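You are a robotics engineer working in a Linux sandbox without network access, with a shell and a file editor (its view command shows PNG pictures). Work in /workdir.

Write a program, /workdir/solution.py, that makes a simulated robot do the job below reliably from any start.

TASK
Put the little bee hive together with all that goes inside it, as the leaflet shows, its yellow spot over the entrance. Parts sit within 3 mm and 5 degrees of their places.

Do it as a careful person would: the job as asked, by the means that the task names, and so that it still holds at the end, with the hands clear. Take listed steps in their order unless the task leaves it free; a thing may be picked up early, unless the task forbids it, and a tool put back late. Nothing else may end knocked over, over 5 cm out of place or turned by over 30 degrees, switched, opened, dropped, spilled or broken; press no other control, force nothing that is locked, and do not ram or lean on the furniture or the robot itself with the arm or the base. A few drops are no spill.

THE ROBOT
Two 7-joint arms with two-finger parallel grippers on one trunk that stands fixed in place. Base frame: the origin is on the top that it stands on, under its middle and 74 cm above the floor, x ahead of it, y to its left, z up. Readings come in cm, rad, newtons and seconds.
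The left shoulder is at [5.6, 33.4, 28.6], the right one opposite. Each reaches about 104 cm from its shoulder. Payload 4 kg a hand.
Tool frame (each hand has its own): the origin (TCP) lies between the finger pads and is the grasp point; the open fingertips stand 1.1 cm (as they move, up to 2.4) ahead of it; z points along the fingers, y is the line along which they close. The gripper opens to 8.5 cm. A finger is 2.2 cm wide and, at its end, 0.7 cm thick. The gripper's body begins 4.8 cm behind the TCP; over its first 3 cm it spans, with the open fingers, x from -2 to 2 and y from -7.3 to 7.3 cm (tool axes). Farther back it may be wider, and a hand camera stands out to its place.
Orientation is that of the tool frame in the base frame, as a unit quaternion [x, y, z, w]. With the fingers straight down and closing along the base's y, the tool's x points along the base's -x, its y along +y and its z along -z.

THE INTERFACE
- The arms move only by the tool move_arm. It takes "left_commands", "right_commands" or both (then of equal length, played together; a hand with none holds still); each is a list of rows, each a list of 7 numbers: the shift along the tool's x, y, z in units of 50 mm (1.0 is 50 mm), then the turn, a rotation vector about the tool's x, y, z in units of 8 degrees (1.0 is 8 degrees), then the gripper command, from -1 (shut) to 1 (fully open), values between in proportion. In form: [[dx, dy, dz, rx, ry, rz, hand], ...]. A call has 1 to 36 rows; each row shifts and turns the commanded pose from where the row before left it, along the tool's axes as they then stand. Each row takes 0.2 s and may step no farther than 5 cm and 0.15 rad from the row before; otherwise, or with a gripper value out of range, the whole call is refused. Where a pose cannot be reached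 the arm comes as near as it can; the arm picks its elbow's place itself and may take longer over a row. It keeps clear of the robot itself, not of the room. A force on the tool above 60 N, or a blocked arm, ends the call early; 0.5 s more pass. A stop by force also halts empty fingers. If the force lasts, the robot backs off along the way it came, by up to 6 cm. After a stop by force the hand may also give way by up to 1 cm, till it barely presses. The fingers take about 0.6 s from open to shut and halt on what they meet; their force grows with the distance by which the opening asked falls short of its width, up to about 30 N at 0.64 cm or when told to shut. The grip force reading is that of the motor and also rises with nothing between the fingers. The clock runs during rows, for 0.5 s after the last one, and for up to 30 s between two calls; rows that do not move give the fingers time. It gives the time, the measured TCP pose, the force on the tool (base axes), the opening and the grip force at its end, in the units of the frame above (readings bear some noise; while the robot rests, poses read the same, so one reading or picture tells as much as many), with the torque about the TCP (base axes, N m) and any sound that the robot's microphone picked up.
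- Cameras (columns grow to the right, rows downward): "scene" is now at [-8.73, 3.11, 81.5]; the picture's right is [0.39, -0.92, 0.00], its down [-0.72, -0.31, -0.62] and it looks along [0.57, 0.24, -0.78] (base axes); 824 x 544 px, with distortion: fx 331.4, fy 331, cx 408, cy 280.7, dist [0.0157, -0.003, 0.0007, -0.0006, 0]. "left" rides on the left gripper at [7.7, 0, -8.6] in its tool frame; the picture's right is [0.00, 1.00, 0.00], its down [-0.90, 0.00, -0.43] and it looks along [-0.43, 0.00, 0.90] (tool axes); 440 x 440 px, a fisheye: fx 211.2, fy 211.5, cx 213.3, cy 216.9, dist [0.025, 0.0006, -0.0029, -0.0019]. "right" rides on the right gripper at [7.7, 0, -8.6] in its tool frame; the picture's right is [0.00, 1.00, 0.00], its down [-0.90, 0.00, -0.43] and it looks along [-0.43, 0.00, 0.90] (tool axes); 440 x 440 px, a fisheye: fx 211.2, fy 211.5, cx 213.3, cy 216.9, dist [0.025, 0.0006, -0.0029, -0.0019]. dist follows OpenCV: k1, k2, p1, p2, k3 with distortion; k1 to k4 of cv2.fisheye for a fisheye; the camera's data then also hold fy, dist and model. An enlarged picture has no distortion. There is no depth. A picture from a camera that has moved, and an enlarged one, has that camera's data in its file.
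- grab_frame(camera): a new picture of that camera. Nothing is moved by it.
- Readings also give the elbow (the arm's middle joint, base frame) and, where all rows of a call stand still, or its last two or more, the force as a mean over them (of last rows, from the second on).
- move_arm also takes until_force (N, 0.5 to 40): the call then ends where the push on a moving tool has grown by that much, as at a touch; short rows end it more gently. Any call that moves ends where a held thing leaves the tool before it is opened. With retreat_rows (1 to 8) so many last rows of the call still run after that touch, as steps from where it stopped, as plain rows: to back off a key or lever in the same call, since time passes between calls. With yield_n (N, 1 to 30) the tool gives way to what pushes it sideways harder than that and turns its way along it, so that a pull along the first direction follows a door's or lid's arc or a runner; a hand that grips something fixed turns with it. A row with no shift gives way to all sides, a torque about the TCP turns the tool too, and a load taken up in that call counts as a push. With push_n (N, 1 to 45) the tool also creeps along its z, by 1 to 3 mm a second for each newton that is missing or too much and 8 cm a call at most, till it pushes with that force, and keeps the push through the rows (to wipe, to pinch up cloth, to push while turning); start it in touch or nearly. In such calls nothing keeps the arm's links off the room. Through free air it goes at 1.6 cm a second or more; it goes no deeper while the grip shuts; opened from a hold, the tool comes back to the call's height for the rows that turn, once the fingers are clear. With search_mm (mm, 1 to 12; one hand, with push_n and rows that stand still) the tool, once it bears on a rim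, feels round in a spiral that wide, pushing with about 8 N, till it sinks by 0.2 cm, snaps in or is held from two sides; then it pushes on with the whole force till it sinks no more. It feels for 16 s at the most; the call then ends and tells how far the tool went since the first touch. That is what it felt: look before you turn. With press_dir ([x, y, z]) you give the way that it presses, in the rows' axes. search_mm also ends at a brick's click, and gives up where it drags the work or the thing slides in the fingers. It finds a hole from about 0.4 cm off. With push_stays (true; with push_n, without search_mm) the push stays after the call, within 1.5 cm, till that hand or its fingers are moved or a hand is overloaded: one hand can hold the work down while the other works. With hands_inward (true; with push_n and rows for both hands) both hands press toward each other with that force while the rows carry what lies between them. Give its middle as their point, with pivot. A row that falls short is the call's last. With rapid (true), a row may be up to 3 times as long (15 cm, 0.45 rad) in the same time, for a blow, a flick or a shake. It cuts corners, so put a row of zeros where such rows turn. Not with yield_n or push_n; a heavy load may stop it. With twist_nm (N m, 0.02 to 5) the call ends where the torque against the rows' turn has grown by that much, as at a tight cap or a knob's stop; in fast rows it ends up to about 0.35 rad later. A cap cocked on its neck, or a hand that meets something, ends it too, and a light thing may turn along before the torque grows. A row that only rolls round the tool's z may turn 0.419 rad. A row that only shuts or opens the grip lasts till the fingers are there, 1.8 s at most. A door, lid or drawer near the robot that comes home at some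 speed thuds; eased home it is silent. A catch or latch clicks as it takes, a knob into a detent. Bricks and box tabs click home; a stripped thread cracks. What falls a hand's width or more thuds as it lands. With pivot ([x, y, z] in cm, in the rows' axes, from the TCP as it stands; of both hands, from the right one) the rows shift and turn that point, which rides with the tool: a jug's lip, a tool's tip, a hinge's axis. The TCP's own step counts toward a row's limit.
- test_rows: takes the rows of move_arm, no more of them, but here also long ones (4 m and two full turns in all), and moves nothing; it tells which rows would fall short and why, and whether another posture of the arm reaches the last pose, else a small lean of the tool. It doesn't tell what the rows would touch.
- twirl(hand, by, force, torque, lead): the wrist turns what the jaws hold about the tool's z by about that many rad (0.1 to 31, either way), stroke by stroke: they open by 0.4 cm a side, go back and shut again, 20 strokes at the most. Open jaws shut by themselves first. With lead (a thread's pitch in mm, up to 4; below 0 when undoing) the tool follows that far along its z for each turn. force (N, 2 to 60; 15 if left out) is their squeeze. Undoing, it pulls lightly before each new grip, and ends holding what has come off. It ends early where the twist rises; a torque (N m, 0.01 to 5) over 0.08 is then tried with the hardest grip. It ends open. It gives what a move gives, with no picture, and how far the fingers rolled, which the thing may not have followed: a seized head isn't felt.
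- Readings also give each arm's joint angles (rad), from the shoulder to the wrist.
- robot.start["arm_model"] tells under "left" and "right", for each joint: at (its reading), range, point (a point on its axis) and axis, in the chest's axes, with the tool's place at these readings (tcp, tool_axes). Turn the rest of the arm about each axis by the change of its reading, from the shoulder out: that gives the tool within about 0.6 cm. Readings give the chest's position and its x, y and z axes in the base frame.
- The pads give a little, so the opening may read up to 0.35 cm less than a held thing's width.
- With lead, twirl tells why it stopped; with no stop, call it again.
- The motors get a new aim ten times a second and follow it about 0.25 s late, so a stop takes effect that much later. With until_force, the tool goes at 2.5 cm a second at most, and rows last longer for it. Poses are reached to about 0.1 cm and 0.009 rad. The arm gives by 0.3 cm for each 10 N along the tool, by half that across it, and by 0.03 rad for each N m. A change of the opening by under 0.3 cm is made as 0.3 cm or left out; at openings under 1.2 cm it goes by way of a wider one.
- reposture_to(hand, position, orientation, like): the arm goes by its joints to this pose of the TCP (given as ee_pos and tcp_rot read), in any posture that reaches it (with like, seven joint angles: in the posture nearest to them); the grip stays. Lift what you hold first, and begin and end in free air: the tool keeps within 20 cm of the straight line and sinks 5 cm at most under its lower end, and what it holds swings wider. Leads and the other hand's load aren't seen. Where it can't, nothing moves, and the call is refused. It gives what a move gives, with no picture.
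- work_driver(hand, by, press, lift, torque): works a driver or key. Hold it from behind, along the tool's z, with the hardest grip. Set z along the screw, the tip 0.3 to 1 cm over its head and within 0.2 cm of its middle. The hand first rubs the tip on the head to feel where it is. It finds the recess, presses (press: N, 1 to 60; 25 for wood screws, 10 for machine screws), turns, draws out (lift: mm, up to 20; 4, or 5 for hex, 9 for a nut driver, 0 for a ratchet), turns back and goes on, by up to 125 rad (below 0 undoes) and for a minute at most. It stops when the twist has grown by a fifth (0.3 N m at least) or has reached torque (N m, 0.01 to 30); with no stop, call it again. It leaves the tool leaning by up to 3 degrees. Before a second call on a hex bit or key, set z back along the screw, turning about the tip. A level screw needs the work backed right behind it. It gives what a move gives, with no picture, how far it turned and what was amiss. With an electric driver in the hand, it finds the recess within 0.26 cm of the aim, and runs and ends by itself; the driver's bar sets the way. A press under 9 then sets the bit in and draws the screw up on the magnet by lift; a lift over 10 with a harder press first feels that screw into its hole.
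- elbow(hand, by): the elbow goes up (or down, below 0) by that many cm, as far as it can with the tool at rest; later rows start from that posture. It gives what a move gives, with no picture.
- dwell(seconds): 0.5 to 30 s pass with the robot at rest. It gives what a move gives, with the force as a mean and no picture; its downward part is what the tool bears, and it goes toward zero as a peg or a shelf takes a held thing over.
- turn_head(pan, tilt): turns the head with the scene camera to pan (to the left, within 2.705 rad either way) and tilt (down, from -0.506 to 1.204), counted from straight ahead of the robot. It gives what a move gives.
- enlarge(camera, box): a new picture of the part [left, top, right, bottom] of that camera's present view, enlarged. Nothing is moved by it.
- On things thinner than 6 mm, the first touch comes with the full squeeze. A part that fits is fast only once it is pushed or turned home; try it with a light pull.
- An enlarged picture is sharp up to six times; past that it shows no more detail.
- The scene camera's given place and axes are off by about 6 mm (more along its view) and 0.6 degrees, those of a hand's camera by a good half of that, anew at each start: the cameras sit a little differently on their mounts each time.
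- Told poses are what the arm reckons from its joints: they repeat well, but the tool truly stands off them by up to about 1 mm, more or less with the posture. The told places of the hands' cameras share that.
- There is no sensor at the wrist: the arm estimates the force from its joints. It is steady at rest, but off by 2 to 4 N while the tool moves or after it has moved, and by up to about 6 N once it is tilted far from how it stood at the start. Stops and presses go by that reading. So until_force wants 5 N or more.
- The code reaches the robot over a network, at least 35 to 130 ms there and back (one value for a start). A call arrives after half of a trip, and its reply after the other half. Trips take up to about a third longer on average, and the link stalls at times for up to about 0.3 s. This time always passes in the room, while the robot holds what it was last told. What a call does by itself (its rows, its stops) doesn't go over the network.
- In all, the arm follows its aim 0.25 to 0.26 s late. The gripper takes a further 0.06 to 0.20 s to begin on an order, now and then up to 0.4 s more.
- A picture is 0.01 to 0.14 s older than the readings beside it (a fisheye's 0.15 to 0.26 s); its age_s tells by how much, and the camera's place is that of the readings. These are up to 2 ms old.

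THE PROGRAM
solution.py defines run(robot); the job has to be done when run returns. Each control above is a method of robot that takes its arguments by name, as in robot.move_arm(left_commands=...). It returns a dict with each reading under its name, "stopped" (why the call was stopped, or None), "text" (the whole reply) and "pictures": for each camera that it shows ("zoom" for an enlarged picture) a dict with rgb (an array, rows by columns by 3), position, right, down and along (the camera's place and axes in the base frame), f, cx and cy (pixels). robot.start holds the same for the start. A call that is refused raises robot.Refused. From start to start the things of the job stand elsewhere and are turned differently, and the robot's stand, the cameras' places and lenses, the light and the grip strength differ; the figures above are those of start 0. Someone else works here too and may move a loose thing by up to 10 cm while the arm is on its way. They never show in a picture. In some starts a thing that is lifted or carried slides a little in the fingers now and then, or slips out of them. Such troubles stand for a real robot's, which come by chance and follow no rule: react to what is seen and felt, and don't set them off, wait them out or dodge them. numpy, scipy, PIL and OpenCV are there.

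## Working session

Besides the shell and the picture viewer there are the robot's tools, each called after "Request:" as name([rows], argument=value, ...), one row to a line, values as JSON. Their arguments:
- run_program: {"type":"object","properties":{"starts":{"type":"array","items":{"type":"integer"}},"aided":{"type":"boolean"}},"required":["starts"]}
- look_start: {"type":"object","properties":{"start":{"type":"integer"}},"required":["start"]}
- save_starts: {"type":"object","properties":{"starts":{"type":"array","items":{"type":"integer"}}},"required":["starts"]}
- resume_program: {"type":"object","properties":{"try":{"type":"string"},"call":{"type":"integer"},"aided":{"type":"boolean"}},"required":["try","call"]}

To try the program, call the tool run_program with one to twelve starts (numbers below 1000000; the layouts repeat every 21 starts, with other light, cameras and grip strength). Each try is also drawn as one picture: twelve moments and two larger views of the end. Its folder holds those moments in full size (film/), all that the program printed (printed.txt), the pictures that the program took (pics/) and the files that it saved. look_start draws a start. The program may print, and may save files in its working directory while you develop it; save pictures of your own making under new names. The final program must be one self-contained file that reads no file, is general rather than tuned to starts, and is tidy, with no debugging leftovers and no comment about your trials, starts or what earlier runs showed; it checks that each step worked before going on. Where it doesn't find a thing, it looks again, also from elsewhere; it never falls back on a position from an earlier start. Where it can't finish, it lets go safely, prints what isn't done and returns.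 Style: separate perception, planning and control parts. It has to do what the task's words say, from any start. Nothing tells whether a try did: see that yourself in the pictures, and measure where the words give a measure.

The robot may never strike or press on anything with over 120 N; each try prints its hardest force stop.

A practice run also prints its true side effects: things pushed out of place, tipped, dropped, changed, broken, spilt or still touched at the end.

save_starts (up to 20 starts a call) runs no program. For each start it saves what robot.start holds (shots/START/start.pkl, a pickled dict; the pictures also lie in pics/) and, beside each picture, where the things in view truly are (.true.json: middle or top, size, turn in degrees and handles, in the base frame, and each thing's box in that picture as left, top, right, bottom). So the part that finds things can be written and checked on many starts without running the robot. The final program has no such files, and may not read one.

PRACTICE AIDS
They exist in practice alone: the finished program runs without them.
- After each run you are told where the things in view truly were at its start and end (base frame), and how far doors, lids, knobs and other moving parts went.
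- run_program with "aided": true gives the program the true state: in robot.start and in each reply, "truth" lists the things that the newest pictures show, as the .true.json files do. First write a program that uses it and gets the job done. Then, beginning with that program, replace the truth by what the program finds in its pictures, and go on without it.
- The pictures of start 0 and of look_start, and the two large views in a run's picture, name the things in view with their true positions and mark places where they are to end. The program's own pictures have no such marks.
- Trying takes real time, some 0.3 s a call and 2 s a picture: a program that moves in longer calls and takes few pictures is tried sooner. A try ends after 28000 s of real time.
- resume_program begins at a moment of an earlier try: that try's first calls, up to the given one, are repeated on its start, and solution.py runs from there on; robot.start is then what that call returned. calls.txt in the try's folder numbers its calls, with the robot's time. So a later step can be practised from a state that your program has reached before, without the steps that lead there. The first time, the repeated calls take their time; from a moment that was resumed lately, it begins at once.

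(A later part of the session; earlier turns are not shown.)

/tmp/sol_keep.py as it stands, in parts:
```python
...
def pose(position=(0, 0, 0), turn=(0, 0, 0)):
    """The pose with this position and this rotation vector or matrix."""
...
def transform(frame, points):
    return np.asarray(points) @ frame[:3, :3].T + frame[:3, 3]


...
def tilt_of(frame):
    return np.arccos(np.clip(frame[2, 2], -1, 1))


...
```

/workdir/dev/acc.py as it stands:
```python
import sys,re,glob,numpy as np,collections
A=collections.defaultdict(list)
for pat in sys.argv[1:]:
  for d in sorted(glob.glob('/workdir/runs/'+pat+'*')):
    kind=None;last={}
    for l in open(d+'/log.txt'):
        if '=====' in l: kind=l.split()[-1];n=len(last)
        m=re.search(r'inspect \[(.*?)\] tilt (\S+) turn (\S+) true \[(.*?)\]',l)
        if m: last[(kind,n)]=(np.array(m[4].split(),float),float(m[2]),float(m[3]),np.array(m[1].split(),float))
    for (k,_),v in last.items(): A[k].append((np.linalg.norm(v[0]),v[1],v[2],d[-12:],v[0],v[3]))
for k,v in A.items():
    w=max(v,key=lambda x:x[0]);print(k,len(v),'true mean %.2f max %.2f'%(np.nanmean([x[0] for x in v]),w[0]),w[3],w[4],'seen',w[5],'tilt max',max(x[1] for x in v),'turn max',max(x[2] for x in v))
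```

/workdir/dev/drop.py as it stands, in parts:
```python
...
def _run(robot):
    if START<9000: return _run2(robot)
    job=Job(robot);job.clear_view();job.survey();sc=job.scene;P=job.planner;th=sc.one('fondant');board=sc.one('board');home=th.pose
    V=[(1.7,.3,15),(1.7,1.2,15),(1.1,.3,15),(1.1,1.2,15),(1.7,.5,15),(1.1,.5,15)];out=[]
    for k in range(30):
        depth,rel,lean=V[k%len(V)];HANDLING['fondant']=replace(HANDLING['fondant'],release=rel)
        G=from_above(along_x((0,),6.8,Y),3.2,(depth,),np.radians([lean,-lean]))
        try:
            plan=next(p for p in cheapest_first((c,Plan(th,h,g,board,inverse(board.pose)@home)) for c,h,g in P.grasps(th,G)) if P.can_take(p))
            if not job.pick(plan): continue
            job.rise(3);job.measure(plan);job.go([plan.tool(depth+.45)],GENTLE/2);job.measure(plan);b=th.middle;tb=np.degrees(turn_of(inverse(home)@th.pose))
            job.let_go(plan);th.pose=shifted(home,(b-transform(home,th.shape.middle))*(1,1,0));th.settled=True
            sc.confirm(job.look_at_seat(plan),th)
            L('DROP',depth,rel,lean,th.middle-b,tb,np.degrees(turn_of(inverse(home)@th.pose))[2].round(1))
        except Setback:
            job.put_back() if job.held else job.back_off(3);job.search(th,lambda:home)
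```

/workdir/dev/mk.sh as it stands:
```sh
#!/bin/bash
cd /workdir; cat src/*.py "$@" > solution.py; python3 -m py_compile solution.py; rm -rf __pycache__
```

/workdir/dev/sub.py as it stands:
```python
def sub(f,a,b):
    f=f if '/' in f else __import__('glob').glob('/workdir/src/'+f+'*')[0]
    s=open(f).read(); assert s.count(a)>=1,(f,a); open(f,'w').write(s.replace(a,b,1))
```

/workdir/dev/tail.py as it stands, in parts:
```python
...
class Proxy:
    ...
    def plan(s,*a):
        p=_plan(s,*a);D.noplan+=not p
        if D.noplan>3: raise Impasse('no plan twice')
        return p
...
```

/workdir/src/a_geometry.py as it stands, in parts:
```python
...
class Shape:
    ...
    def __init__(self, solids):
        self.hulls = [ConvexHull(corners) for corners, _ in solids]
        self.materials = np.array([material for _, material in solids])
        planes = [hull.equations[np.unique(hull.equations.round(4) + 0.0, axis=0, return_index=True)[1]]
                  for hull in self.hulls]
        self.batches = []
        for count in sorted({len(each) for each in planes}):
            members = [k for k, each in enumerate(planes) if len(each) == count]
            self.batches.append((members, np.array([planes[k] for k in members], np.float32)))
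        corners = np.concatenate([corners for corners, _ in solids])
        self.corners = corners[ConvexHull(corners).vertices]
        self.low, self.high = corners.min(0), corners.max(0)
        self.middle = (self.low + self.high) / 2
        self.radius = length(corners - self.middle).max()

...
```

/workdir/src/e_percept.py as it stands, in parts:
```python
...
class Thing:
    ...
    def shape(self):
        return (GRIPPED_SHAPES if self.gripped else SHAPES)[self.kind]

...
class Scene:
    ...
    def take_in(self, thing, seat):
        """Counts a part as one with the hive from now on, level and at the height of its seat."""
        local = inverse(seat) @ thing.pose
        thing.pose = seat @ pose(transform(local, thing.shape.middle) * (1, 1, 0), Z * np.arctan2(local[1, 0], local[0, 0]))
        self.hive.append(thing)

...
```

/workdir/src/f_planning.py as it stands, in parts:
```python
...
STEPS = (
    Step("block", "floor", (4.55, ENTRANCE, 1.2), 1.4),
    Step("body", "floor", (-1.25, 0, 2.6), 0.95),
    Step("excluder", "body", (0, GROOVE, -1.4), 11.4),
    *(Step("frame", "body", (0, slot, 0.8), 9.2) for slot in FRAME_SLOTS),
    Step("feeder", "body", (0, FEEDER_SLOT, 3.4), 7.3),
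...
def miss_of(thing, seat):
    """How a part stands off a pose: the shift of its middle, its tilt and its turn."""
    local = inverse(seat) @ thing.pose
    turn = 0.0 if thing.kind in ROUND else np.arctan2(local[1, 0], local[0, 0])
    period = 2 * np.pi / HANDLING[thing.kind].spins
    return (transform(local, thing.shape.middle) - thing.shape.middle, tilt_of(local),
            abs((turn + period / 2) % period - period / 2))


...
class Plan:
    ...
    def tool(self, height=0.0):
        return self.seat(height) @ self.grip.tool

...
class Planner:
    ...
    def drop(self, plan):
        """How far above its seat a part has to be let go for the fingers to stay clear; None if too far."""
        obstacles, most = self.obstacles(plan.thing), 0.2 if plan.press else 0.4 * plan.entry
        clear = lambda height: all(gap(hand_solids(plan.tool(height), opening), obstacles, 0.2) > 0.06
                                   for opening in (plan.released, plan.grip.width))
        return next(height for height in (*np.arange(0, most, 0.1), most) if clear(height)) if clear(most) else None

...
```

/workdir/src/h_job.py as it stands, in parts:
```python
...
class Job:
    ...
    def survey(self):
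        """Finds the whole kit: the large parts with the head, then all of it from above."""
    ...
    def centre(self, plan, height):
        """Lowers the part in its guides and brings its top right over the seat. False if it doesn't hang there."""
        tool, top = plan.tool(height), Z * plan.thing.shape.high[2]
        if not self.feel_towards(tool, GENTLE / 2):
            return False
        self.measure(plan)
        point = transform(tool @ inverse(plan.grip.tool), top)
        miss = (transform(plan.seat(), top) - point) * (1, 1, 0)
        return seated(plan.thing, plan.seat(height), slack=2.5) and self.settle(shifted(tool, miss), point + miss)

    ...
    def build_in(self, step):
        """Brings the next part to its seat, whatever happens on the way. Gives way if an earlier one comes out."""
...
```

Request:
run_program(starts=[21,26,29,30,31,32,9001,9002], aided=true)

```text
start 21: the program ran to its end; ended at 647 s after 422 calls; force stops 0; side effects: none; picture: runs/026_start21/film.png
truly, at the start (base frame, cm): entrance block middle [74.5, 8.5, 1.6], turned 90.0 degrees; hive body middle [54.5, -14.0, 5.9], turned 90.0 degrees; wax frame middle [71.5, -26.0, 6.0], turned 90.0 degrees; wax frame middle [71.5, -21.0, 6.0], turned 90.0 degrees; wax frame middle [71.5, -16.0, 6.0], turned 90.0 degrees; wax frame middle [71.5, -11.0, 6.0], turned 90.0 degrees; queen excluder middle [71.5, -6.0, 7.0], turned 90.0 degrees; frame feeder middle [72.0, 29.0, 4.7], turned 90.0 degrees; fondant block middle [73.0, 0.5, 4.3], turned 90.0 degrees; crown board middle [72.0, 45.0, 2.8], turned 90.0 degrees; queen cell plug middle [74.5, 17.0, 3.0], turned 90.0 degrees; feed hole cork middle [74.5, 22.2, 2.0], turned 90.0 degrees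; hive roof middle [55.0, 42.0, 4.5], turned 90.0 degrees; hive leaflet middle [34.7, 21.7, 13.3], turned 90.0 degrees; jar of marmalade middle [14.0, 60.0, 17.0], turned -10.0 degrees; hive floor middle [58.3, 13.0, 2.7], turned 90.0 degrees
truly, at the end (base frame, cm): hive body middle [57.0, 13.0, 8.5], turned 90.0 degrees; hive roof middle [57.0, 13.0, 16.3], turned 90.0 degrees; hive leaflet middle [34.7, 21.7, 13.3], turned 90.0 degrees; hive floor middle [58.3, 13.0, 2.7], turned 90.0 degrees; hive board middle [63.0, 13.0, 1.8], turned 90.0 degrees
The hive is together.
t 647 pics 225 cpu 190
275 lower failed frame [-0.01  0.03  0.46] tilt 0.3 turn 0.1

start 26: the program ran to its end; ended at 626 s after 396 calls; force stops 0; side effects: none; picture: runs/026_start26/film.png
truly, at the start (base frame, cm): entrance block middle [69.5, 8.5, 1.6], turned 90.0 degrees; hive body middle [49.5, -14.0, 5.9], turned 90.0 degrees; wax frame middle [66.5, -26.0, 6.0], turned 90.0 degrees; wax frame middle [66.5, -21.0, 6.0], turned 90.0 degrees; wax frame middle [66.5, -16.0, 6.0], turned 90.0 degrees; wax frame middle [66.5, -11.0, 6.0], turned 90.0 degrees; queen excluder middle [66.5, -6.0, 7.0], turned 90.0 degrees; frame feeder middle [67.0, 29.0, 4.7], turned 90.0 degrees; fondant block middle [68.0, 0.5, 4.3], turned 90.0 degrees; crown board middle [67.0, 45.0, 2.8], turned 90.0 degrees; queen cell plug middle [69.5, 17.0, 3.0], turned 90.0 degrees; feed hole cork middle [69.5, 22.2, 2.0], turned 90.0 degrees; hive roof middle [50.0, 42.0, 4.5], turned 90.0 degrees; hive leaflet middle [29.5, 23.2, 13.3], turned 95.0 degrees; hive floor middle [53.3, 13.0, 2.7], turned 90.0 degrees; hive board middle [58.0, 13.0, 1.8], turned 90.0 degrees
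truly, at the end (base frame, cm): hive body middle [52.1, 12.9, 8.5], turned 90.0 degrees; hive roof middle [52.1, 12.9, 16.3], turned 90.0 degrees; hive leaflet middle [29.5, 23.2, 13.3], turned 95.0 degrees; hive floor middle [53.3, 13.0, 2.7], turned 90.0 degrees; hive board middle [58.0, 13.0, 1.8], turned 90.0 degrees
The hive is together.
t 626 pics 218 cpu 187

start 29: the program ran to its end; ended at 621 s after 399 calls; force stops 0; side effects: none; picture: runs/026_start29/film.png
truly, at the start (base frame, cm): entrance block middle [69.5, 8.5, 1.6], turned 90.0 degrees; hive body middle [49.5, -14.0, 5.9], turned 90.0 degrees; wax frame middle [66.5, -26.0, 6.0], turned 90.0 degrees; wax frame middle [66.5, -21.0, 6.0], turned 90.0 degrees; wax frame middle [66.5, -16.0, 6.0], turned 90.0 degrees; wax frame middle [66.5, -11.0, 6.0], turned 90.0 degrees; queen excluder middle [66.5, -6.0, 7.0], turned 90.0 degrees; frame feeder middle [67.0, 29.0, 4.7], turned 90.0 degrees; fondant block middle [68.0, 0.5, 4.3], turned 90.0 degrees; crown board middle [67.0, 45.0, 2.8], turned 90.0 degrees; queen cell plug middle [69.5, 17.0, 3.0], turned 90.0 degrees; feed hole cork middle [69.5, 22.2, 2.0], turned 90.0 degrees; hive roof middle [50.0, 42.0, 4.5], turned 90.0 degrees; hive leaflet middle [29.3, 21.5, 13.3], turned 90.0 degrees; hive floor middle [53.3, 13.0, 2.7], turned 90.0 degrees; hive board middle [58.0, 13.0, 1.8], turned 90.0 degrees
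truly, at the end (base frame, cm): hive body middle [52.0, 12.9, 8.5], turned 90.0 degrees; hive roof middle [52.0, 13.0, 16.3], turned 90.0 degrees; hive leaflet middle [29.3, 21.5, 13.3], turned 90.0 degrees; hive floor middle [53.3, 13.0, 2.7], turned 90.0 degrees; hive board middle [58.0, 13.0, 1.8], turned 90.0 degrees
The hive is together.
t 620 pics 216 cpu 186

start 30: the program ran to its end; ended at 636 s after 406 calls; force stops 0; side effects: none; picture: runs/026_start30/film.png
truly, at the start (base frame, cm): entrance block middle [69.5, 13.5, 1.6], turned 90.0 degrees; hive body middle [49.5, -9.0, 5.9], turned 90.0 degrees; wax frame middle [66.5, -21.0, 6.0], turned 90.0 degrees; wax frame middle [66.5, -16.0, 6.0], turned 90.0 degrees; wax frame middle [66.5, -11.0, 6.0], turned 90.0 degrees; wax frame middle [66.5, -6.0, 6.0], turned 90.0 degrees; queen excluder middle [66.5, -1.0, 7.0], turned 90.0 degrees; frame feeder middle [67.0, 34.0, 4.7], turned 90.0 degrees; fondant block middle [68.0, 5.5, 4.3], turned 90.0 degrees; crown board middle [67.0, 50.0, 2.8], turned 90.0 degrees; queen cell plug middle [69.5, 22.0, 3.0], turned 90.0 degrees; feed hole cork middle [69.5, 27.2, 2.0], turned 90.0 degrees; hive roof middle [50.0, 47.0, 4.5], turned 90.0 degrees; hive leaflet middle [28.3, 26.0, 13.3], turned 84.0 degrees; hive floor middle [53.3, 18.0, 2.7], turned 90.0 degrees; hive board middle [58.0, 18.0, 1.8], turned 90.0 degrees
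truly, at the end (base frame, cm): hive body middle [52.1, 17.9, 8.5], turned 90.0 degrees; hive roof middle [52.1, 18.0, 16.3], turned 89.0 degrees; hive leaflet middle [28.3, 26.0, 13.3], turned 84.0 degrees; hive floor middle [53.3, 18.0, 2.7], turned 90.0 degrees; hive board middle [58.0, 18.0, 1.8], turned 90.0 degrees
The hive is together.
t 636 pics 218 cpu 186

start 31: the program ran to its end; ended at 730 s after 458 calls; force stops 0; side effects: none; picture: runs/026_start31/film.png
truly, at the start (base frame, cm): entrance block middle [69.5, 8.5, 1.6], turned 90.0 degrees; hive body middle [49.5, -14.0, 5.9], turned 90.0 degrees; wax frame middle [66.5, -26.0, 6.0], turned 90.0 degrees; wax frame middle [66.5, -21.0, 6.0], turned 90.0 degrees; wax frame middle [66.5, -16.0, 6.0], turned 90.0 degrees; wax frame middle [66.5, -11.0, 6.0], turned 90.0 degrees; queen excluder middle [66.5, -6.0, 7.0], turned 90.0 degrees; frame feeder middle [67.0, 29.0, 4.7], turned 90.0 degrees; fondant block middle [68.0, 0.5, 4.3], turned 90.0 degrees; crown board middle [67.0, 45.0, 2.8], turned 90.0 degrees; queen cell plug middle [69.5, 17.0, 3.0], turned 90.0 degrees; feed hole cork middle [69.5, 22.2, 2.0], turned 90.0 degrees; hive roof middle [50.0, 42.0, 4.5], turned 90.0 degrees; hive leaflet middle [28.2, 22.1, 13.3], turned 94.0 degrees; hive floor middle [53.3, 13.0, 2.7], turned 90.0 degrees; hive board middle [58.0, 13.0, 1.8], turned 90.0 degrees
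truly, at the end (base frame, cm): hive body middle [52.0, 12.9, 8.5], turned 90.0 degrees; hive roof middle [51.9, 12.9, 16.3], turned 90.0 degrees; hive leaflet middle [28.2, 22.1, 13.3], turned 94.0 degrees; hive floor middle [53.3, 13.0, 2.7], turned 90.0 degrees; hive board middle [58.0, 13.0, 1.8], turned 90.0 degrees
The hive is together.
t 730 pics 252 cpu 209
366 unseated frame [-0.01 -0.26 -0.01] tilt 2.9 turn 0.1
418 unseated frame [ 0.05 -0.28  0.01] tilt 2.8 turn 0.2

start 32: the program ran to its end; ended at 674 s after 429 calls; force stops 0; side effects: none; picture: runs/026_start32/film.png
truly, at the start (base frame, cm): entrance block middle [69.5, 13.5, 1.6], turned 90.0 degrees; hive body middle [49.5, -9.0, 5.9], turned 90.0 degrees; wax frame middle [66.5, -21.0, 6.0], turned 90.0 degrees; wax frame middle [66.5, -16.0, 6.0], turned 90.0 degrees; wax frame middle [66.5, -11.0, 6.0], turned 90.0 degrees; wax frame middle [66.5, -6.0, 6.0], turned 90.0 degrees; queen excluder middle [66.5, -1.0, 7.0], turned 90.0 degrees; frame feeder middle [67.0, 34.0, 4.7], turned 90.0 degrees; fondant block middle [68.0, 5.5, 4.3], turned 90.0 degrees; crown board middle [67.0, 50.0, 2.8], turned 90.0 degrees; queen cell plug middle [69.5, 22.0, 3.0], turned 90.0 degrees; feed hole cork middle [69.5, 27.2, 2.0], turned 90.0 degrees; hive roof middle [50.0, 47.0, 4.5], turned 90.0 degrees; hive leaflet middle [29.6, 25.3, 13.3], turned 89.0 degrees; hive floor middle [53.2, 18.0, 2.7], turned 90.0 degrees; hive board middle [58.0, 18.0, 1.8], turned 90.0 degrees
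truly, at the end (base frame, cm): hive body middle [52.0, 18.0, 8.5], turned 90.0 degrees; hive roof middle [52.1, 17.9, 16.3], turned 90.0 degrees; hive leaflet middle [29.6, 25.3, 13.3], turned 89.0 degrees; hive floor middle [53.3, 18.0, 2.7], turned 90.0 degrees; hive board middle [58.0, 18.0, 1.8], turned 90.0 degrees
The hive is together.
t 674 pics 230 cpu 212
186 lower failed excluder [-0.07 -0.01 11.36] tilt 0.5 turn 0.1
462 unseated fondant [0.26 0.12 0.03] tilt 2.5 turn 0.1
462 no plan
519 Setback grasp the part is not between the fingers
530 found cork [66.92 35.53  1.95] [ 0.  0. -0.] rr [-0.08 -0.07 -0.05]

start 9001: the program ran to its end; ended at 44 s after 16 calls; force stops 0; side effects: none; picture: runs/026_start9001/film.png
truly, at the start (base frame, cm): entrance block middle [69.5, 13.5, 1.6], turned 90.0 degrees; hive body middle [49.5, -9.0, 5.9], turned 90.0 degrees; wax frame middle [66.5, -21.0, 6.0], turned 90.0 degrees; wax frame middle [66.5, -16.0, 6.0], turned 90.0 degrees; wax frame middle [66.5, -11.0, 6.0], turned 90.0 degrees; wax frame middle [66.5, -6.0, 6.0], turned 90.0 degrees; queen excluder middle [66.5, -1.0, 7.0], turned 90.0 degrees; frame feeder middle [67.0, 34.0, 4.7], turned 90.0 degrees; fondant block middle [68.0, 5.5, 4.3], turned 90.0 degrees; crown board middle [67.0, 50.0, 2.8], turned 90.0 degrees; queen cell plug middle [69.5, 22.0, 3.0], turned 90.0 degrees; feed hole cork middle [69.5, 27.2, 2.0], turned 90.0 degrees; hive roof middle [50.0, 47.0, 4.5], turned 90.0 degrees; hive leaflet middle [30.8, 22.1, 13.3], turned 90.0 degrees; hive floor middle [53.3, 18.0, 2.7], turned 90.0 degrees; hive board middle [58.0, 18.0, 1.8], turned 90.0 degrees
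truly, at the end (base frame, cm): entrance block middle [69.5, 13.5, 1.6], turned 90.0 degrees; hive body middle [49.5, -9.0, 5.9], turned 90.0 degrees; wax frame middle [66.5, -21.0, 6.0], turned 90.0 degrees; wax frame middle [66.5, -16.0, 6.0], turned 90.0 degrees; wax frame middle [66.5, -11.0, 6.0], turned 90.0 degrees; wax frame middle [66.5, -6.0, 6.0], turned 90.0 degrees; queen excluder middle [66.5, -1.0, 7.0], turned 90.0 degrees; frame feeder middle [67.0, 34.0, 4.7], turned 90.0 degrees; fondant block middle [68.0, 5.5, 4.3], turned 90.0 degrees; crown board middle [67.0, 50.0, 2.8], turned 90.0 degrees; queen cell plug middle [69.5, 22.0, 3.0], turned 90.0 degrees; feed hole cork middle [69.5, 27.2, 2.0], turned 90.0 degrees; hive roof middle [50.0, 47.0, 4.5], turned 90.0 degrees; hive floor middle [53.3, 18.0, 2.7], turned 90.0 degrees; hive board middle [58.0, 18.0, 1.8], turned 90.0 degrees; hive leaflet middle [30.8, 22.1, 13.3], turned 90.0 degrees
Traceback (most recent call last):
  File "solution.py", line 2296, in run
    try: _run(Proxy(robot))
         ~~~~^^^^^^^^^^^^^^
  File "solution.py", line 2308, in _run
    plan=next(p for p in cheapest_first((c,Plan(th,h,g,board,inverse(board.pose)@home)) for c,h,g in P.grasps(th,G)) if P.can_take(p))
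StopIteration

t 44 pics 8 cpu 63

start 9002: the program ran to its end; ended at 45 s after 16 calls; force stops 0; side effects: none; picture: runs/026_start9002/film.png
truly, at the start (base frame, cm): entrance block middle [69.5, 13.5, 1.6], turned 90.0 degrees; hive body middle [49.5, -9.0, 5.9], turned 90.0 degrees; wax frame middle [66.5, -21.0, 6.0], turned 90.0 degrees; wax frame middle [66.5, -16.0, 6.0], turned 90.0 degrees; wax frame middle [66.5, -11.0, 6.0], turned 90.0 degrees; wax frame middle [66.5, -6.0, 6.0], turned 90.0 degrees; queen excluder middle [66.5, -1.0, 7.0], turned 90.0 degrees; frame feeder middle [67.0, 34.0, 4.7], turned 90.0 degrees; fondant block middle [68.0, 5.5, 4.3], turned 90.0 degrees; crown board middle [67.0, 50.0, 2.8], turned 90.0 degrees; queen cell plug middle [69.5, 22.0, 3.0], turned 90.0 degrees; feed hole cork middle [69.5, 27.2, 2.0], turned 90.0 degrees; hive roof middle [50.0, 47.0, 4.5], turned 90.0 degrees; hive floor middle [53.2, 18.0, 2.7], turned 90.0 degrees; hive leaflet middle [27.4, 23.6, 13.3], turned 94.0 degrees; hive board middle [58.0, 18.0, 1.8], turned 90.0 degrees
truly, at the end (base frame, cm): entrance block middle [69.5, 13.5, 1.6], turned 90.0 degrees; hive body middle [49.5, -9.0, 5.9], turned 90.0 degrees; wax frame middle [66.5, -21.0, 6.0], turned 90.0 degrees; wax frame middle [66.5, -16.0, 6.0], turned 90.0 degrees; wax frame middle [66.5, -11.0, 6.0], turned 90.0 degrees; wax frame middle [66.5, -6.0, 6.0], turned 90.0 degrees; queen excluder middle [66.5, -1.0, 7.0], turned 90.0 degrees; frame feeder middle [67.0, 34.0, 4.7], turned 90.0 degrees; fondant block middle [68.0, 5.5, 4.3], turned 90.0 degrees; crown board middle [67.0, 50.0, 2.8], turned 90.0 degrees; queen cell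 plug middle [69.5, 22.0, 3.0], turned 90.0 degrees; feed hole cork middle [69.5, 27.2, 2.0], turned 90.0 degrees; hive roof middle [50.0, 47.0, 4.5], turned 90.0 degrees; hive floor middle [53.2, 18.0, 2.7], turned 90.0 degrees; hive board middle [58.0, 18.0, 1.8], turned 90.0 degrees; hive leaflet middle [27.4, 23.6, 13.3], turned 94.0 degrees
Traceback (most recent call last):
  File "solution.py", line 2296, in run
    try: _run(Proxy(robot))
         ~~~~^^^^^^^^^^^^^^
  File "solution.py", line 2308, in _run
    plan=next(p for p in cheapest_first((c,Plan(th,h,g,board,inverse(board.pose)@home)) for c,h,g in P.grasps(th,G)) if P.can_take(p))
StopIteration

t 45 pics 8 cpu 64
```

```bash
cd /workdir; python3 dev/acc.py 026_start2 026_start3; awk '$1>335 && $1<470' runs/026_start31/log.txt | grep -v "refresh\|confirm" | cut -c1-215
```

```text
block 6 true mean 0.07 max 0.09 /026_start31 [-0.06 -0.06 -0.03] seen [-0.    0.03 -0.02] tilt max 3.0 turn max 0.7
body 6 true mean 0.09 max 0.16 /026_start31 [-0.16  0.   -0.04] seen [-0.07 -0.02 -0.02] tilt max 0.1 turn max 0.3
excluder 6 true mean 0.10 max 0.16 /026_start30 [-0.12 -0.1   0.05] seen [-0.03  0.04 -0.03] tilt max 0.7 turn max 0.4
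frame 24 true mean 0.08 max 0.15 /026_start30 [-0.1  -0.1   0.05] seen [ 0.05  0.01 -0.02] tilt max 2.5 turn max 0.9
feeder 6 true mean 0.07 max 0.13 /026_start26 [0.06 0.1  0.05] seen [0.   0.05 0.01] tilt max 0.2 turn max 0.6
fondant 5 true mean 0.04 max 0.10 /026_start21 [ 0.  -0.1  0. ] seen [-0.   -0.06  0.07] tilt max 2.5 turn max 0.8
crown 6 true mean 0.12 max 0.16 /026_start26 [0.11 0.1  0.05] seen [ 0.02  0.04 -0.01] tilt max 0.2 turn max 0.3
cork 6 true mean 0.07 max 0.16 /026_start21 [ 0.12 -0.1  -0.  ] seen [ 0.06 -0.07 -0.03] tilt max 0.7 turn max 0.0
plug 6 true mean 0.11 max 0.18 /026_start31 [ 0.09 -0.15 -0.05] seen [ 0.07 -0.08 -0.01] tilt max 0.8 turn max 0.0
roof 6 true mean 0.11 max 0.15 /026_start30 [ 0.1   0.1  -0.05] seen [ 0.02  0.   -0.04] tilt max 0.2 turn max 0.3
 335.4  grasped 1.39 21.8 F [ 0.2 -0.1 -1.2]
 335.4  > carry
 336.9    feel True [0.   0.05 0.02] F [ 0.2 -1.  -3.1]
 343.2   #48 measure True frame [51.99  6.18 21.03] [  -0.2    1.5 -179.3] moved [0.01 0.04 0.06] ev 0.88 [0.92, 0.9, 0.86] hive 0.79 true [51.9, 6.2, 21.0] y90.0 t1 err [ 0.09 -0.02  0.03] cpu 1.8
 343.2    held miss [-0.04 -0.01 11.68] tilt 0.9 turn 0.8 true [ 0.01  0.   11.65]
 347.2    feel True [ 0.06 -0.01  0.02] F [ 1.2  0.5 -1.2]
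 347.2   #49 measure True frame [51.99  6.17 19.36] [  0.1  -0.5 179.7] moved [-0.02 -0.02 -0.01] ev 0.86 [0.91, 0.87, 0.83] hive 0.79 true [51.9, 6.2, 19.3] y89.0 t0 err [ 0.09 -0.03  0.06] cpu 1.7
 347.2    held miss [-0.04 -0.01 10.01] tilt 0.3 turn 0.3 true [0.01 0.   9.95]
 352.4    settle [ 0.04  0.01 -0.01] 0.008
 352.4  align True
 354.7    feel True [ 0.02 -0.1   0.01] F [-0.5  0.2 -2. ]
 359.5    feel True [ 0.   -0.02  0.02] F [ 0.  -0.4 -2.7]
 359.5  slide True
 360.7    feel True [ 0.    0.02 -0.03] F [ 0.7 -1.6 -1.7]
 360.7   #50 measure True frame [52.03  6.37 10.49] [   0.6    3.8 -179.1] moved [ 0.08  0.16 -0.03] ev 0.84 [0.77, 0.92, 0.8] hive 0.82 true [51.9, 6.2, 10.5] y90.0 t0 err [ 0.13  0.17 -0.01] cpu 1.6
 360.7    held miss [-0.04 -0.24  1.14] tilt 2.4 turn 0.9 true [0.01 0.   1.15]
 360.7    settle [ 0.01  0.02 -0.03] 0.006
 360.7  centre True
 360.7  lower True
 360.7  > let_go
 365.8   #51 measure True frame [51.96  6.37  9.34] [ -0.2  -4.6 179.8] moved [-0.02  0.24 -0.01] ev 0.84 [0.86, 0.92, 0.77] hive 0.81 true [51.9, 6.2, 9.4] y90.0 t0 err [ 0.06  0.17 -0.06] cpu 1.6
 365.8 !! unseated frame [-0.01 -0.26 -0.01] tilt 2.9 turn 0.1
 365.8  plan left [51.95  6.11  4.3 ] [ 3. -0. -0.] [ 0.  0. -0.] w 1.4 open 2.0
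 365.8  > pick
 385.3    feel True [ 0.   -0.07 -0.06] F [-2.2  1.1  0. ]
 387.4  grasped 1.39 21.7 F [-0.7 -0.2  0.7]
 387.4  > carry
 392.7    feel True [-0.03  0.05  0.02] F [ 0.2  0.2 -2.3]
 394.3   #55 measure True frame [51.97  5.89 21.  ] [ -1.    2.2 179.9] moved [ 0.01 -0.21  0.01] ev 0.87 [0.9, 0.87, 0.86] hive 0.76 true [52.0, 6.0, 21.0] y90.0 t2 err [-0.03 -0.11 -0.  ] cpu 1.6
 394.3    held miss [-0.07  0.15 11.65] tilt 1.5 turn 0.1 true [ 0.11 -0.1  11.65]
 398.1    feel True [0.03 0.01 0.04] F [-0.4  0.8 -1. ]
 398.1   #56 measure True frame [51.97  5.99 19.34] [ -0.4   0.4 180. ] moved [ 0.02 -0.05 -0.04] ev 0.87 [0.92, 0.88, 0.83] hive 0.77 true [51.9, 6.1, 19.3] y90.0 t0 err [ 0.07 -0.11  0.04] cpu 1.6
 398.1    held miss [-0.05  0.03 10.  ] tilt 0.4 turn 0.0 true [0.01 0.   9.95]
 403.2    settle [-0.02  0.02 -0.01] 0.006
 403.2  align True
 405.4    feel True [-0.01 -0.02 -0.04] F [-0.7  1.2 -1. ]
 410.9    feel True [-0.   -0.02 -0.02] F [-0.6  0.2 -0.1]
 410.9  slide True
 412.7    feel True [-0.05  0.03  0.11] F [-1.   1.9  2. ]
 412.7   #57 measure True frame [51.87  6.12  9.33] [  -0.4    0.2 -179.8] moved [-0.01  0.04 -0.03] ev 0.78 [0.79, 0.89, 0.64] hive 0.83 true [51.9, 6.2, 9.4] y90.0 t0 err [-0.03 -0.08 -0.07] cpu 1.8
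 412.7    held miss [ 0.05 -0.06 -0.01] tilt 0.3 turn 0.2 true [0.01 0.1  0.05]
 412.7  lower True
 412.7  > let_go
 417.8   #58 measure True frame [51.86  6.34  9.36] [  -0.3    4.3 -179.8] moved [-0.06  0.28  0.01] ev 0.81 [0.76, 0.9, 0.78] hive 0.82 true [51.9, 6.2, 9.4] y90.0 t0 err [-0.04  0.14 -0.04] cpu 1.7
 417.8 !! unseated frame [ 0.05 -0.28  0.01] tilt 2.8 turn 0.2
 417.8  plan left [51.91  6.06  4.3 ] [ 3. -8. -0.] [ 0. -8. -0.] w 1.4 open 2.0
 417.8  > pick
 429.5    feel True [0.   0.02 0.03] F [0.2 1.  0. ]
 431.4  grasped 1.39 22.0 F [0.3 0.9 0.2]
 431.4  > carry
 436.7    feel True [-0.02  0.01 -0.  ] F [ 0.5  0.5 -2.4]
 438.3   #62 measure True frame [51.85  5.66 20.91] [  0.6   4.4 179.7] moved [-0.01 -0.34 -0.1 ] ev 0.85 [0.77, 0.87, 0.86] hive 0.78 true [51.8, 5.8, 20.9] y90.0 t3 err [ 0.05 -0.14  0.01] cpu 1.7
 438.3    held miss [ 0.06  0.37 11.57] tilt 2.8 turn 0.3 true [-0.09 -0.3  11.55]
 442.0    feel True [ 0.02  0.07 -0.02] F [-2.1  1.  -2.1]
 442.0   #63 measure True frame [51.94  6.05 19.34] [  -0.1   -0.4 -179.9] moved [ 0.01 -0.03  0.01] ev 0.86 [0.89, 0.87, 0.84] hive 0.77 true [51.9, 6.2, 19.3] y90.0 t0 err [ 0.04 -0.15  0.04] cpu 1.7
 442.0    held miss [-0.02 -0.03  9.99] tilt 0.3 turn 0.1 true [0.01 0.1  9.95]
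 442.0    settle [ 0.03  0.05 -0.01] 0.005
 442.0  align True
 446.3    feel True [-0.02 -0.05  0.04] F [-0.7 -1.6 -0.2]
 451.8    feel True [-0.02  0.01 -0.03] F [ 0.2  1.2 -1. ]
 451.8  slide True
 453.6    feel True [0.04 0.04 0.12] F [-1.2  1.5 -1. ]
 453.6   #64 measure True frame [51.95  6.08  9.38] [ -0.6   0.1 179.9] moved [-0.04  0.01  0.01] ev 0.78 [0.86, 0.89, 0.56] hive 0.82 true [51.9, 6.2, 9.4] y90.0 t0 err [ 0.05 -0.12 -0.02] cpu 1.8
 453.6    held miss [-0.06  0.01  0.03] tilt 0.4 turn 0.1 true [-0.    0.1   0.05]
 453.6  lower True
 453.6  > let_go
 458.9   #65 measure True frame [51.91  6.06  9.36] [  -0.2   -0.3 -179.8] moved [ 0.02 -0.02  0.01] ev 0.80 [0.88, 0.91, 0.61] hive 0.81 true [51.9, 6.2, 9.4] y90.0 t0 err [ 0.01 -0.14 -0.04] cpu 1.8
 458.9  inspect [-0.01 -0.    0.01] tilt 0.2 turn 0.2 true [0.01 0.1  0.05]
 458.9 ===== feeder
 458.9  plan left [51.91 18.86  6.9 ] [-0.  0.  0.] [ 0.  0. -0.] w 4.2 open 6.2
 458.9  > pick
```

```bash
cd /workdir; cat > /tmp/e.py <<'E'
exec(open('/workdir/dev/sub.py').read())
sub('a','''        self.middle = (self.low + self.high) / 2
''','''        self.middle, self.top = (self.low + self.high) / 2, Z * self.high[2]
''')
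sub('f','the shift of its middle, its tilt','the shift of its top, its tilt')
sub('f','''    return (transform(local, thing.shape.middle) - thing.shape.middle, tilt_of(local),
            abs((turn + period / 2) % period - period / 2))''','''    return transform(local, thing.shape.top) - thing.shape.top, tilt_of(local), abs((turn + period / 2) % period - period / 2)''')
sub('e','pose(transform(local, thing.shape.middle) * (1, 1, 0)','pose(transform(local, thing.shape.top) * (1, 1, 0)')
sub('h','tool, top = plan.tool(height), Z * plan.thing.shape.high[2]','tool, top = plan.tool(height), plan.thing.shape.top')
sub('/workdir/dev/drop.py',"job.survey();sc","job.survey();[job.build_in(s) for s in STEPS[:4]];sc")
E
python3 /tmp/e.py; dev/mk.sh dev/tail.py dev/drop.py; python3 dev/lint.py; grep -n "def turn_of" src/*; awk 'length>125' src/*.py | wc -l;  awk 'length>120' src/*.py | wc -l
```

```text
undefined []
unused []
unused attrs []
unknown attrs ['vertices', 'default_rng', 'equations', 'start', 'move_arm', 'reposture_to', 'turn_head', 'Refused', 'simplices', 'neighbors', 'points', 'enlarge', 'grab_frame']
long lines [1324] lines 2169
src/a_geometry.py:47:def turn_of(frame):
1
20
```

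Request:
run_program(starts=[33,34,35,36,37,9001,9002,9003], aided=true)

```text
start 33: the program ran to its end; ended at 631 s after 405 calls; force stops 0; side effects: none; picture: runs/027_start33/film.png
truly, at the start (base frame, cm): entrance block middle [69.5, 13.5, 1.6], turned 90.0 degrees; hive body middle [49.5, -9.0, 5.9], turned 90.0 degrees; wax frame middle [66.5, -21.0, 6.0], turned 90.0 degrees; wax frame middle [66.5, -16.0, 6.0], turned 90.0 degrees; wax frame middle [66.5, -11.0, 6.0], turned 90.0 degrees; wax frame middle [66.5, -6.0, 6.0], turned 90.0 degrees; queen excluder middle [66.5, -1.0, 7.0], turned 90.0 degrees; frame feeder middle [67.0, 34.0, 4.7], turned 90.0 degrees; fondant block middle [68.0, 5.5, 4.3], turned 90.0 degrees; crown board middle [67.0, 50.0, 2.8], turned 90.0 degrees; queen cell plug middle [69.5, 22.0, 3.0], turned 90.0 degrees; feed hole cork middle [69.5, 27.2, 2.0], turned 90.0 degrees; hive roof middle [50.0, 47.0, 4.5], turned 90.0 degrees; hive leaflet middle [28.2, 25.7, 13.3], turned 96.0 degrees; hive floor middle [53.3, 18.0, 2.7], turned 90.0 degrees; hive board middle [58.0, 18.0, 1.8], turned 90.0 degrees
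truly, at the end (base frame, cm): hive body middle [52.0, 18.0, 8.5], turned 90.0 degrees; hive roof middle [52.1, 18.1, 16.3], turned 90.0 degrees; hive leaflet middle [28.2, 25.7, 13.3], turned 96.0 degrees; hive floor middle [53.3, 18.0, 2.7], turned 90.0 degrees; hive board middle [58.0, 18.0, 1.8], turned 90.0 degrees
The hive is together.
t 631 pics 218 cpu 185

start 34: the program ran to its end; ended at 759 s after 456 calls; force stops 0; side effects: none; picture: runs/027_start34/film.png
truly, at the start (base frame, cm): entrance block middle [69.5, 13.5, 1.6], turned 90.0 degrees; hive body middle [49.5, -9.0, 5.9], turned 90.0 degrees; wax frame middle [66.5, -21.0, 6.0], turned 90.0 degrees; wax frame middle [66.5, -16.0, 6.0], turned 90.0 degrees; wax frame middle [66.5, -11.0, 6.0], turned 90.0 degrees; wax frame middle [66.5, -6.0, 6.0], turned 90.0 degrees; queen excluder middle [66.5, -1.0, 7.0], turned 90.0 degrees; frame feeder middle [67.0, 34.0, 4.7], turned 90.0 degrees; fondant block middle [68.0, 5.5, 4.3], turned 90.0 degrees; crown board middle [67.0, 50.0, 2.8], turned 90.0 degrees; queen cell plug middle [69.5, 22.0, 3.0], turned 90.0 degrees; feed hole cork middle [69.5, 27.2, 2.0], turned 90.0 degrees; hive roof middle [50.0, 47.0, 4.5], turned 90.0 degrees; hive leaflet middle [30.8, 22.1, 13.3], turned 90.0 degrees; hive floor middle [53.3, 18.0, 2.7], turned 90.0 degrees; hive board middle [58.0, 18.0, 1.8], turned 90.0 degrees
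truly, at the end (base frame, cm): hive body middle [52.0, 18.0, 8.5], turned 90.0 degrees; hive roof middle [52.1, 18.0, 16.3], turned 90.0 degrees; hive leaflet middle [30.8, 22.1, 13.3], turned 90.0 degrees; hive floor middle [53.3, 18.0, 2.7], turned 90.0 degrees; hive board middle [58.0, 18.0, 1.8], turned 90.0 degrees
The hive is together.
t 759 pics 239 cpu 220
154 found body [50.18 -3.31  5.9 ] [ 0.  -0.  -0.1] rr [ 0.08 -0.11  0.  ]
611 found plug [50.3  15.04 16.31] [ 124.     5.4 -125.4] rr [-0.1  -0.06  0.01]
674 handed over plug

start 35: the program ran to its end; ended at 666 s after 410 calls; force stops 0; side effects: none; picture: runs/027_start35/film.png
truly, at the start (base frame, cm): entrance block middle [69.5, 13.5, 1.6], turned 90.0 degrees; hive body middle [49.5, -9.0, 5.9], turned 90.0 degrees; wax frame middle [66.5, -21.0, 6.0], turned 90.0 degrees; wax frame middle [66.5, -16.0, 6.0], turned 90.0 degrees; wax frame middle [66.5, -11.0, 6.0], turned 90.0 degrees; wax frame middle [66.5, -6.0, 6.0], turned 90.0 degrees; queen excluder middle [66.5, -1.0, 7.0], turned 90.0 degrees; frame feeder middle [67.0, 34.0, 4.7], turned 90.0 degrees; fondant block middle [68.0, 5.5, 4.3], turned 90.0 degrees; crown board middle [67.0, 50.0, 2.8], turned 90.0 degrees; queen cell plug middle [69.5, 22.0, 3.0], turned 90.0 degrees; feed hole cork middle [69.5, 27.2, 2.0], turned 90.0 degrees; hive roof middle [50.0, 47.0, 4.5], turned 90.0 degrees; hive leaflet middle [27.4, 23.6, 13.3], turned 94.0 degrees; hive floor middle [53.3, 18.0, 2.7], turned 90.0 degrees; hive board middle [58.0, 18.0, 1.8], turned 90.0 degrees
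truly, at the end (base frame, cm): hive body middle [51.9, 17.9, 8.5], turned 90.0 degrees; hive roof middle [52.0, 18.0, 16.3], turned 90.0 degrees; hive leaflet middle [27.4, 23.6, 13.3], turned 94.0 degrees; hive floor middle [53.3, 18.0, 2.7], turned 90.0 degrees; hive board middle [58.0, 18.0, 1.8], turned 90.0 degrees
The hive is together.
t 666 pics 216 cpu 182

start 36: the program ran to its end; ended at 942 s after 550 calls; force stops 0; side effects: none; picture: runs/027_start36/film.png
truly, at the start (base frame, cm): entrance block middle [69.5, 13.5, 1.6], turned 90.0 degrees; hive body middle [49.5, -9.0, 5.9], turned 90.0 degrees; wax frame middle [66.5, -21.0, 6.0], turned 90.0 degrees; wax frame middle [66.5, -16.0, 6.0], turned 90.0 degrees; wax frame middle [66.5, -11.0, 6.0], turned 90.0 degrees; wax frame middle [66.5, -6.0, 6.0], turned 90.0 degrees; queen excluder middle [66.5, -1.0, 7.0], turned 90.0 degrees; frame feeder middle [67.0, 34.0, 4.7], turned 90.0 degrees; fondant block middle [68.0, 5.5, 4.3], turned 90.0 degrees; crown board middle [67.0, 50.0, 2.8], turned 90.0 degrees; queen cell plug middle [69.5, 22.0, 3.0], turned 90.0 degrees; feed hole cork middle [69.5, 27.2, 2.0], turned 90.0 degrees; hive roof middle [50.0, 47.0, 4.5], turned 90.0 degrees; hive leaflet middle [30.0, 21.2, 13.3], turned 91.0 degrees; hive floor middle [53.2, 18.0, 2.7], turned 90.0 degrees; hive board middle [58.0, 18.0, 1.8], turned 90.0 degrees
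truly, at the end (base frame, cm): hive body middle [52.0, 18.0, 8.5], turned 90.0 degrees; hive roof middle [52.0, 18.0, 16.3], turned 89.0 degrees; hive leaflet middle [30.0, 21.2, 13.3], turned 91.0 degrees; hive floor middle [53.3, 18.0, 2.7], turned 90.0 degrees; hive board middle [58.0, 18.0, 1.8], turned 90.0 degrees
Not in place: fondant.
t 942 pics 291 cpu 278
197 Setback measure the held part or the hive cannot be made out
224 found excluder [66.62 -1.    6.95] [ -0.    0.  179.6] rr [ 0.12 -0.1  -0.05]
275 Setback measure the held part or the hive cannot be made out
306 found excluder [66.51 -1.1   6.79] [ 1.6 -0.2 -0.6] rr [ 0.01  0.   -0.21]
357 found excluder [66.37 -1.03  6.95] [-0.  -0.  -0.2] rr [-0.03  0.07 -0.05]
408 Setback measure the held part or the hive cannot be made out
435 found excluder [66.45 -1.08  6.77] [-0.1 -0.2 -0.2] rr [ 0.05 -0.08 -0.23]
482 lower failed excluder [ 0.01 -0.02 11.27] tilt 1.3 turn 0.2
492 lower failed excluder [-0.02  0.05 11.39] tilt 0.1 turn 0.1
769 unseated fondant [-0.2   0.24  0.06] tilt 0.7 turn 0.1
769 no plan

start 37: the program ran to its end; ended at 651 s after 397 calls; force stops 0; side effects: none; picture: runs/027_start37/film.png
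truly, at the start (base frame, cm): entrance block middle [74.5, 8.5, 1.6], turned 90.0 degrees; hive body middle [54.5, -14.0, 5.9], turned 90.0 degrees; wax frame middle [71.5, -26.0, 6.0], turned 90.0 degrees; wax frame middle [71.5, -21.0, 6.0], turned 90.0 degrees; wax frame middle [71.5, -16.0, 6.0], turned 90.0 degrees; wax frame middle [71.5, -11.0, 6.0], turned 90.0 degrees; queen excluder middle [71.5, -6.0, 7.0], turned 90.0 degrees; frame feeder middle [72.0, 29.0, 4.7], turned 90.0 degrees; fondant block middle [73.0, 0.5, 4.3], turned 90.0 degrees; crown board middle [72.0, 45.0, 2.8], turned 90.0 degrees; queen cell plug middle [74.5, 17.0, 3.0], turned 90.0 degrees; feed hole cork middle [74.5, 22.2, 2.0], turned 90.0 degrees; hive roof middle [55.0, 42.0, 4.5], turned 90.0 degrees; hive leaflet middle [35.1, 25.7, 13.3], turned 94.0 degrees; hive floor middle [58.3, 13.0, 2.7], turned 90.0 degrees; hive board middle [63.0, 13.0, 1.8], turned 90.0 degrees
truly, at the end (base frame, cm): hive body middle [57.0, 13.0, 8.5], turned 90.0 degrees; hive roof middle [57.1, 13.0, 16.3], turned 90.0 degrees; hive leaflet middle [35.1, 25.7, 13.3], turned 94.0 degrees; hive floor middle [58.3, 13.0, 2.7], turned 90.0 degrees; hive board middle [63.0, 13.0, 1.8], turned 90.0 degrees
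The hive is together.
t 651 pics 218 cpu 184

start 9001: the program ran to its end; ended at 905 s after 821 calls; force stops 0; side effects: none; picture: runs/027_start9001/film.png
truly, at the start (base frame, cm): entrance block middle [69.5, 13.5, 1.6], turned 90.0 degrees; hive body middle [49.5, -9.0, 5.9], turned 90.0 degrees; wax frame middle [66.5, -21.0, 6.0], turned 90.0 degrees; wax frame middle [66.5, -16.0, 6.0], turned 90.0 degrees; wax frame middle [66.5, -11.0, 6.0], turned 90.0 degrees; wax frame middle [66.5, -6.0, 6.0], turned 90.0 degrees; queen excluder middle [66.5, -1.0, 7.0], turned 90.0 degrees; frame feeder middle [67.0, 34.0, 4.7], turned 90.0 degrees; fondant block middle [68.0, 5.5, 4.3], turned 90.0 degrees; crown board middle [67.0, 50.0, 2.8], turned 90.0 degrees; queen cell plug middle [69.5, 22.0, 3.0], turned 90.0 degrees; feed hole cork middle [69.5, 27.2, 2.0], turned 90.0 degrees; hive roof middle [50.0, 47.0, 4.5], turned 90.0 degrees; hive leaflet middle [30.8, 22.1, 13.3], turned 90.0 degrees; hive floor middle [53.3, 18.0, 2.7], turned 90.0 degrees; hive board middle [58.0, 18.0, 1.8], turned 90.0 degrees
truly, at the end (base frame, cm): entrance block middle [57.8, 13.5, 2.8], turned 90.0 degrees; hive body middle [52.1, 18.0, 8.5], turned 90.0 degrees; wax frame middle [66.5, -21.0, 6.0], turned 90.0 degrees; wax frame middle [66.5, -16.0, 6.0], turned 90.0 degrees; wax frame middle [66.5, -11.0, 6.0], turned 90.0 degrees; wax frame middle [52.1, 19.3, 9.4], turned 90.0 degrees; queen excluder middle [52.1, 21.1, 8.2], turned 90.0 degrees; frame feeder middle [67.0, 34.0, 4.7], turned 90.0 degrees; fondant block middle [68.0, 5.5, 4.3], turned 90.0 degrees; crown board middle [67.0, 50.0, 2.8], turned 90.0 degrees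; queen cell plug middle [69.5, 22.0, 3.0], turned 90.0 degrees; feed hole cork middle [69.5, 27.2, 2.0], turned 90.0 degrees; hive roof middle [50.0, 47.0, 4.5], turned 90.0 degrees; hive board middle [58.0, 18.0, 1.8], turned 90.0 degrees; hive floor middle [53.3, 18.0, 2.7], turned 90.0 degrees; hive leaflet middle [30.8, 22.1, 13.3], turned 90.0 degrees
t 905 pics 462 cpu 261

start 9002: the program ran to its end; ended at 905 s after 827 calls; force stops 0; side effects: none; picture: runs/027_start9002/film.png
truly, at the start (base frame, cm): entrance block middle [69.5, 13.5, 1.6], turned 90.0 degrees; hive body middle [49.5, -9.0, 5.9], turned 90.0 degrees; wax frame middle [66.5, -21.0, 6.0], turned 90.0 degrees; wax frame middle [66.5, -16.0, 6.0], turned 90.0 degrees; wax frame middle [66.5, -11.0, 6.0], turned 90.0 degrees; wax frame middle [66.5, -6.0, 6.0], turned 90.0 degrees; queen excluder middle [66.5, -1.0, 7.0], turned 90.0 degrees; frame feeder middle [67.0, 34.0, 4.7], turned 90.0 degrees; fondant block middle [68.0, 5.5, 4.3], turned 90.0 degrees; crown board middle [67.0, 50.0, 2.8], turned 90.0 degrees; queen cell plug middle [69.5, 22.0, 3.0], turned 90.0 degrees; feed hole cork middle [69.5, 27.2, 2.0], turned 90.0 degrees; hive roof middle [50.0, 47.0, 4.5], turned 90.0 degrees; hive floor middle [53.2, 18.0, 2.7], turned 90.0 degrees; hive leaflet middle [27.4, 23.6, 13.3], turned 94.0 degrees; hive board middle [58.0, 18.0, 1.8], turned 90.0 degrees
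truly, at the end (base frame, cm): entrance block middle [57.7, 13.6, 2.8], turned 90.0 degrees; hive body middle [52.0, 18.0, 8.5], turned 90.0 degrees; wax frame middle [66.5, -21.0, 6.0], turned 90.0 degrees; wax frame middle [66.5, -16.0, 6.0], turned 90.0 degrees; wax frame middle [66.5, -11.0, 6.0], turned 90.0 degrees; wax frame middle [52.0, 19.2, 9.4], turned 90.0 degrees; queen excluder middle [52.0, 21.1, 8.2], turned 90.0 degrees; frame feeder middle [67.0, 34.0, 4.7], turned 90.0 degrees; fondant block middle [68.0, 5.5, 4.3], turned 89.0 degrees; crown board middle [67.0, 50.0, 2.8], turned 90.0 degrees; queen cell plug middle [69.5, 22.0, 3.0], turned 90.0 degrees; feed hole cork middle [69.5, 27.2, 2.0], turned 90.0 degrees; hive roof middle [50.0, 47.0, 4.5], turned 90.0 degrees; hive board middle [58.0, 18.0, 1.8], turned 90.0 degrees; hive floor middle [53.2, 18.1, 2.7], turned 90.0 degrees; hive leaflet middle [27.4, 23.6, 13.3], turned 94.0 degrees
t 905 pics 462 cpu 265

start 9003: the program ran to its end; ended at 952 s after 825 calls; force stops 0; side effects: none; picture: runs/027_start9003/film.png
truly, at the start (base frame, cm): entrance block middle [69.5, 13.5, 1.6], turned 90.0 degrees; hive body middle [49.5, -9.0, 5.9], turned 90.0 degrees; wax frame middle [66.5, -21.0, 6.0], turned 90.0 degrees; wax frame middle [66.5, -16.0, 6.0], turned 90.0 degrees; wax frame middle [66.5, -11.0, 6.0], turned 90.0 degrees; wax frame middle [66.5, -6.0, 6.0], turned 90.0 degrees; queen excluder middle [66.5, -1.0, 7.0], turned 90.0 degrees; frame feeder middle [67.0, 34.0, 4.7], turned 90.0 degrees; fondant block middle [68.0, 5.5, 4.3], turned 90.0 degrees; crown board middle [67.0, 50.0, 2.8], turned 90.0 degrees; queen cell plug middle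 [69.5, 22.0, 3.0], turned 90.0 degrees; feed hole cork middle [69.5, 27.2, 2.0], turned 90.0 degrees; hive roof middle [50.0, 47.0, 4.5], turned 90.0 degrees; hive leaflet middle [30.0, 21.2, 13.3], turned 91.0 degrees; hive floor middle [53.2, 18.0, 2.7], turned 90.0 degrees
truly, at the end (base frame, cm): entrance block middle [57.8, 13.6, 2.8], turned 90.0 degrees; hive body middle [52.0, 18.1, 8.5], turned 90.0 degrees; wax frame middle [66.5, -21.0, 6.0], turned 90.0 degrees; wax frame middle [66.5, -16.0, 6.0], turned 90.0 degrees; wax frame middle [66.5, -11.0, 6.0], turned 90.0 degrees; wax frame middle [52.0, 19.4, 9.4], turned 90.0 degrees; queen excluder middle [51.9, 21.2, 8.2], turned 90.0 degrees; frame feeder middle [67.0, 34.0, 4.7], turned 90.0 degrees; fondant block middle [68.1, 5.6, 4.3], turned 91.0 degrees; crown board middle [67.0, 50.0, 2.8], turned 90.0 degrees; queen cell plug middle [69.5, 22.0, 3.0], turned 90.0 degrees; feed hole cork middle [69.5, 27.2, 2.0], turned 90.0 degrees; hive roof middle [50.0, 47.0, 4.5], turned 90.0 degrees; hive board middle [58.0, 18.0, 1.8], turned 90.0 degrees; hive floor middle [53.2, 18.0, 2.7], turned 90.0 degrees; hive leaflet middle [30.0, 21.2, 13.3], turned 91.0 degrees
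t 952 pics 453 cpu 300
286 found fondant [67.82  5.37  4.3 ] [-0.   0.   1.8] rr [ 0.12 -0.13 -0.  ]
763 found fondant [67.99  5.5   4.3 ] [-0.   0.   0.9] rr [ 0.09 -0.1  -0.  ]
894 found fondant [67.93  5.35  4.3 ] [-0.  0.  3.] rr [ 0.13 -0.05 -0.  ]
```

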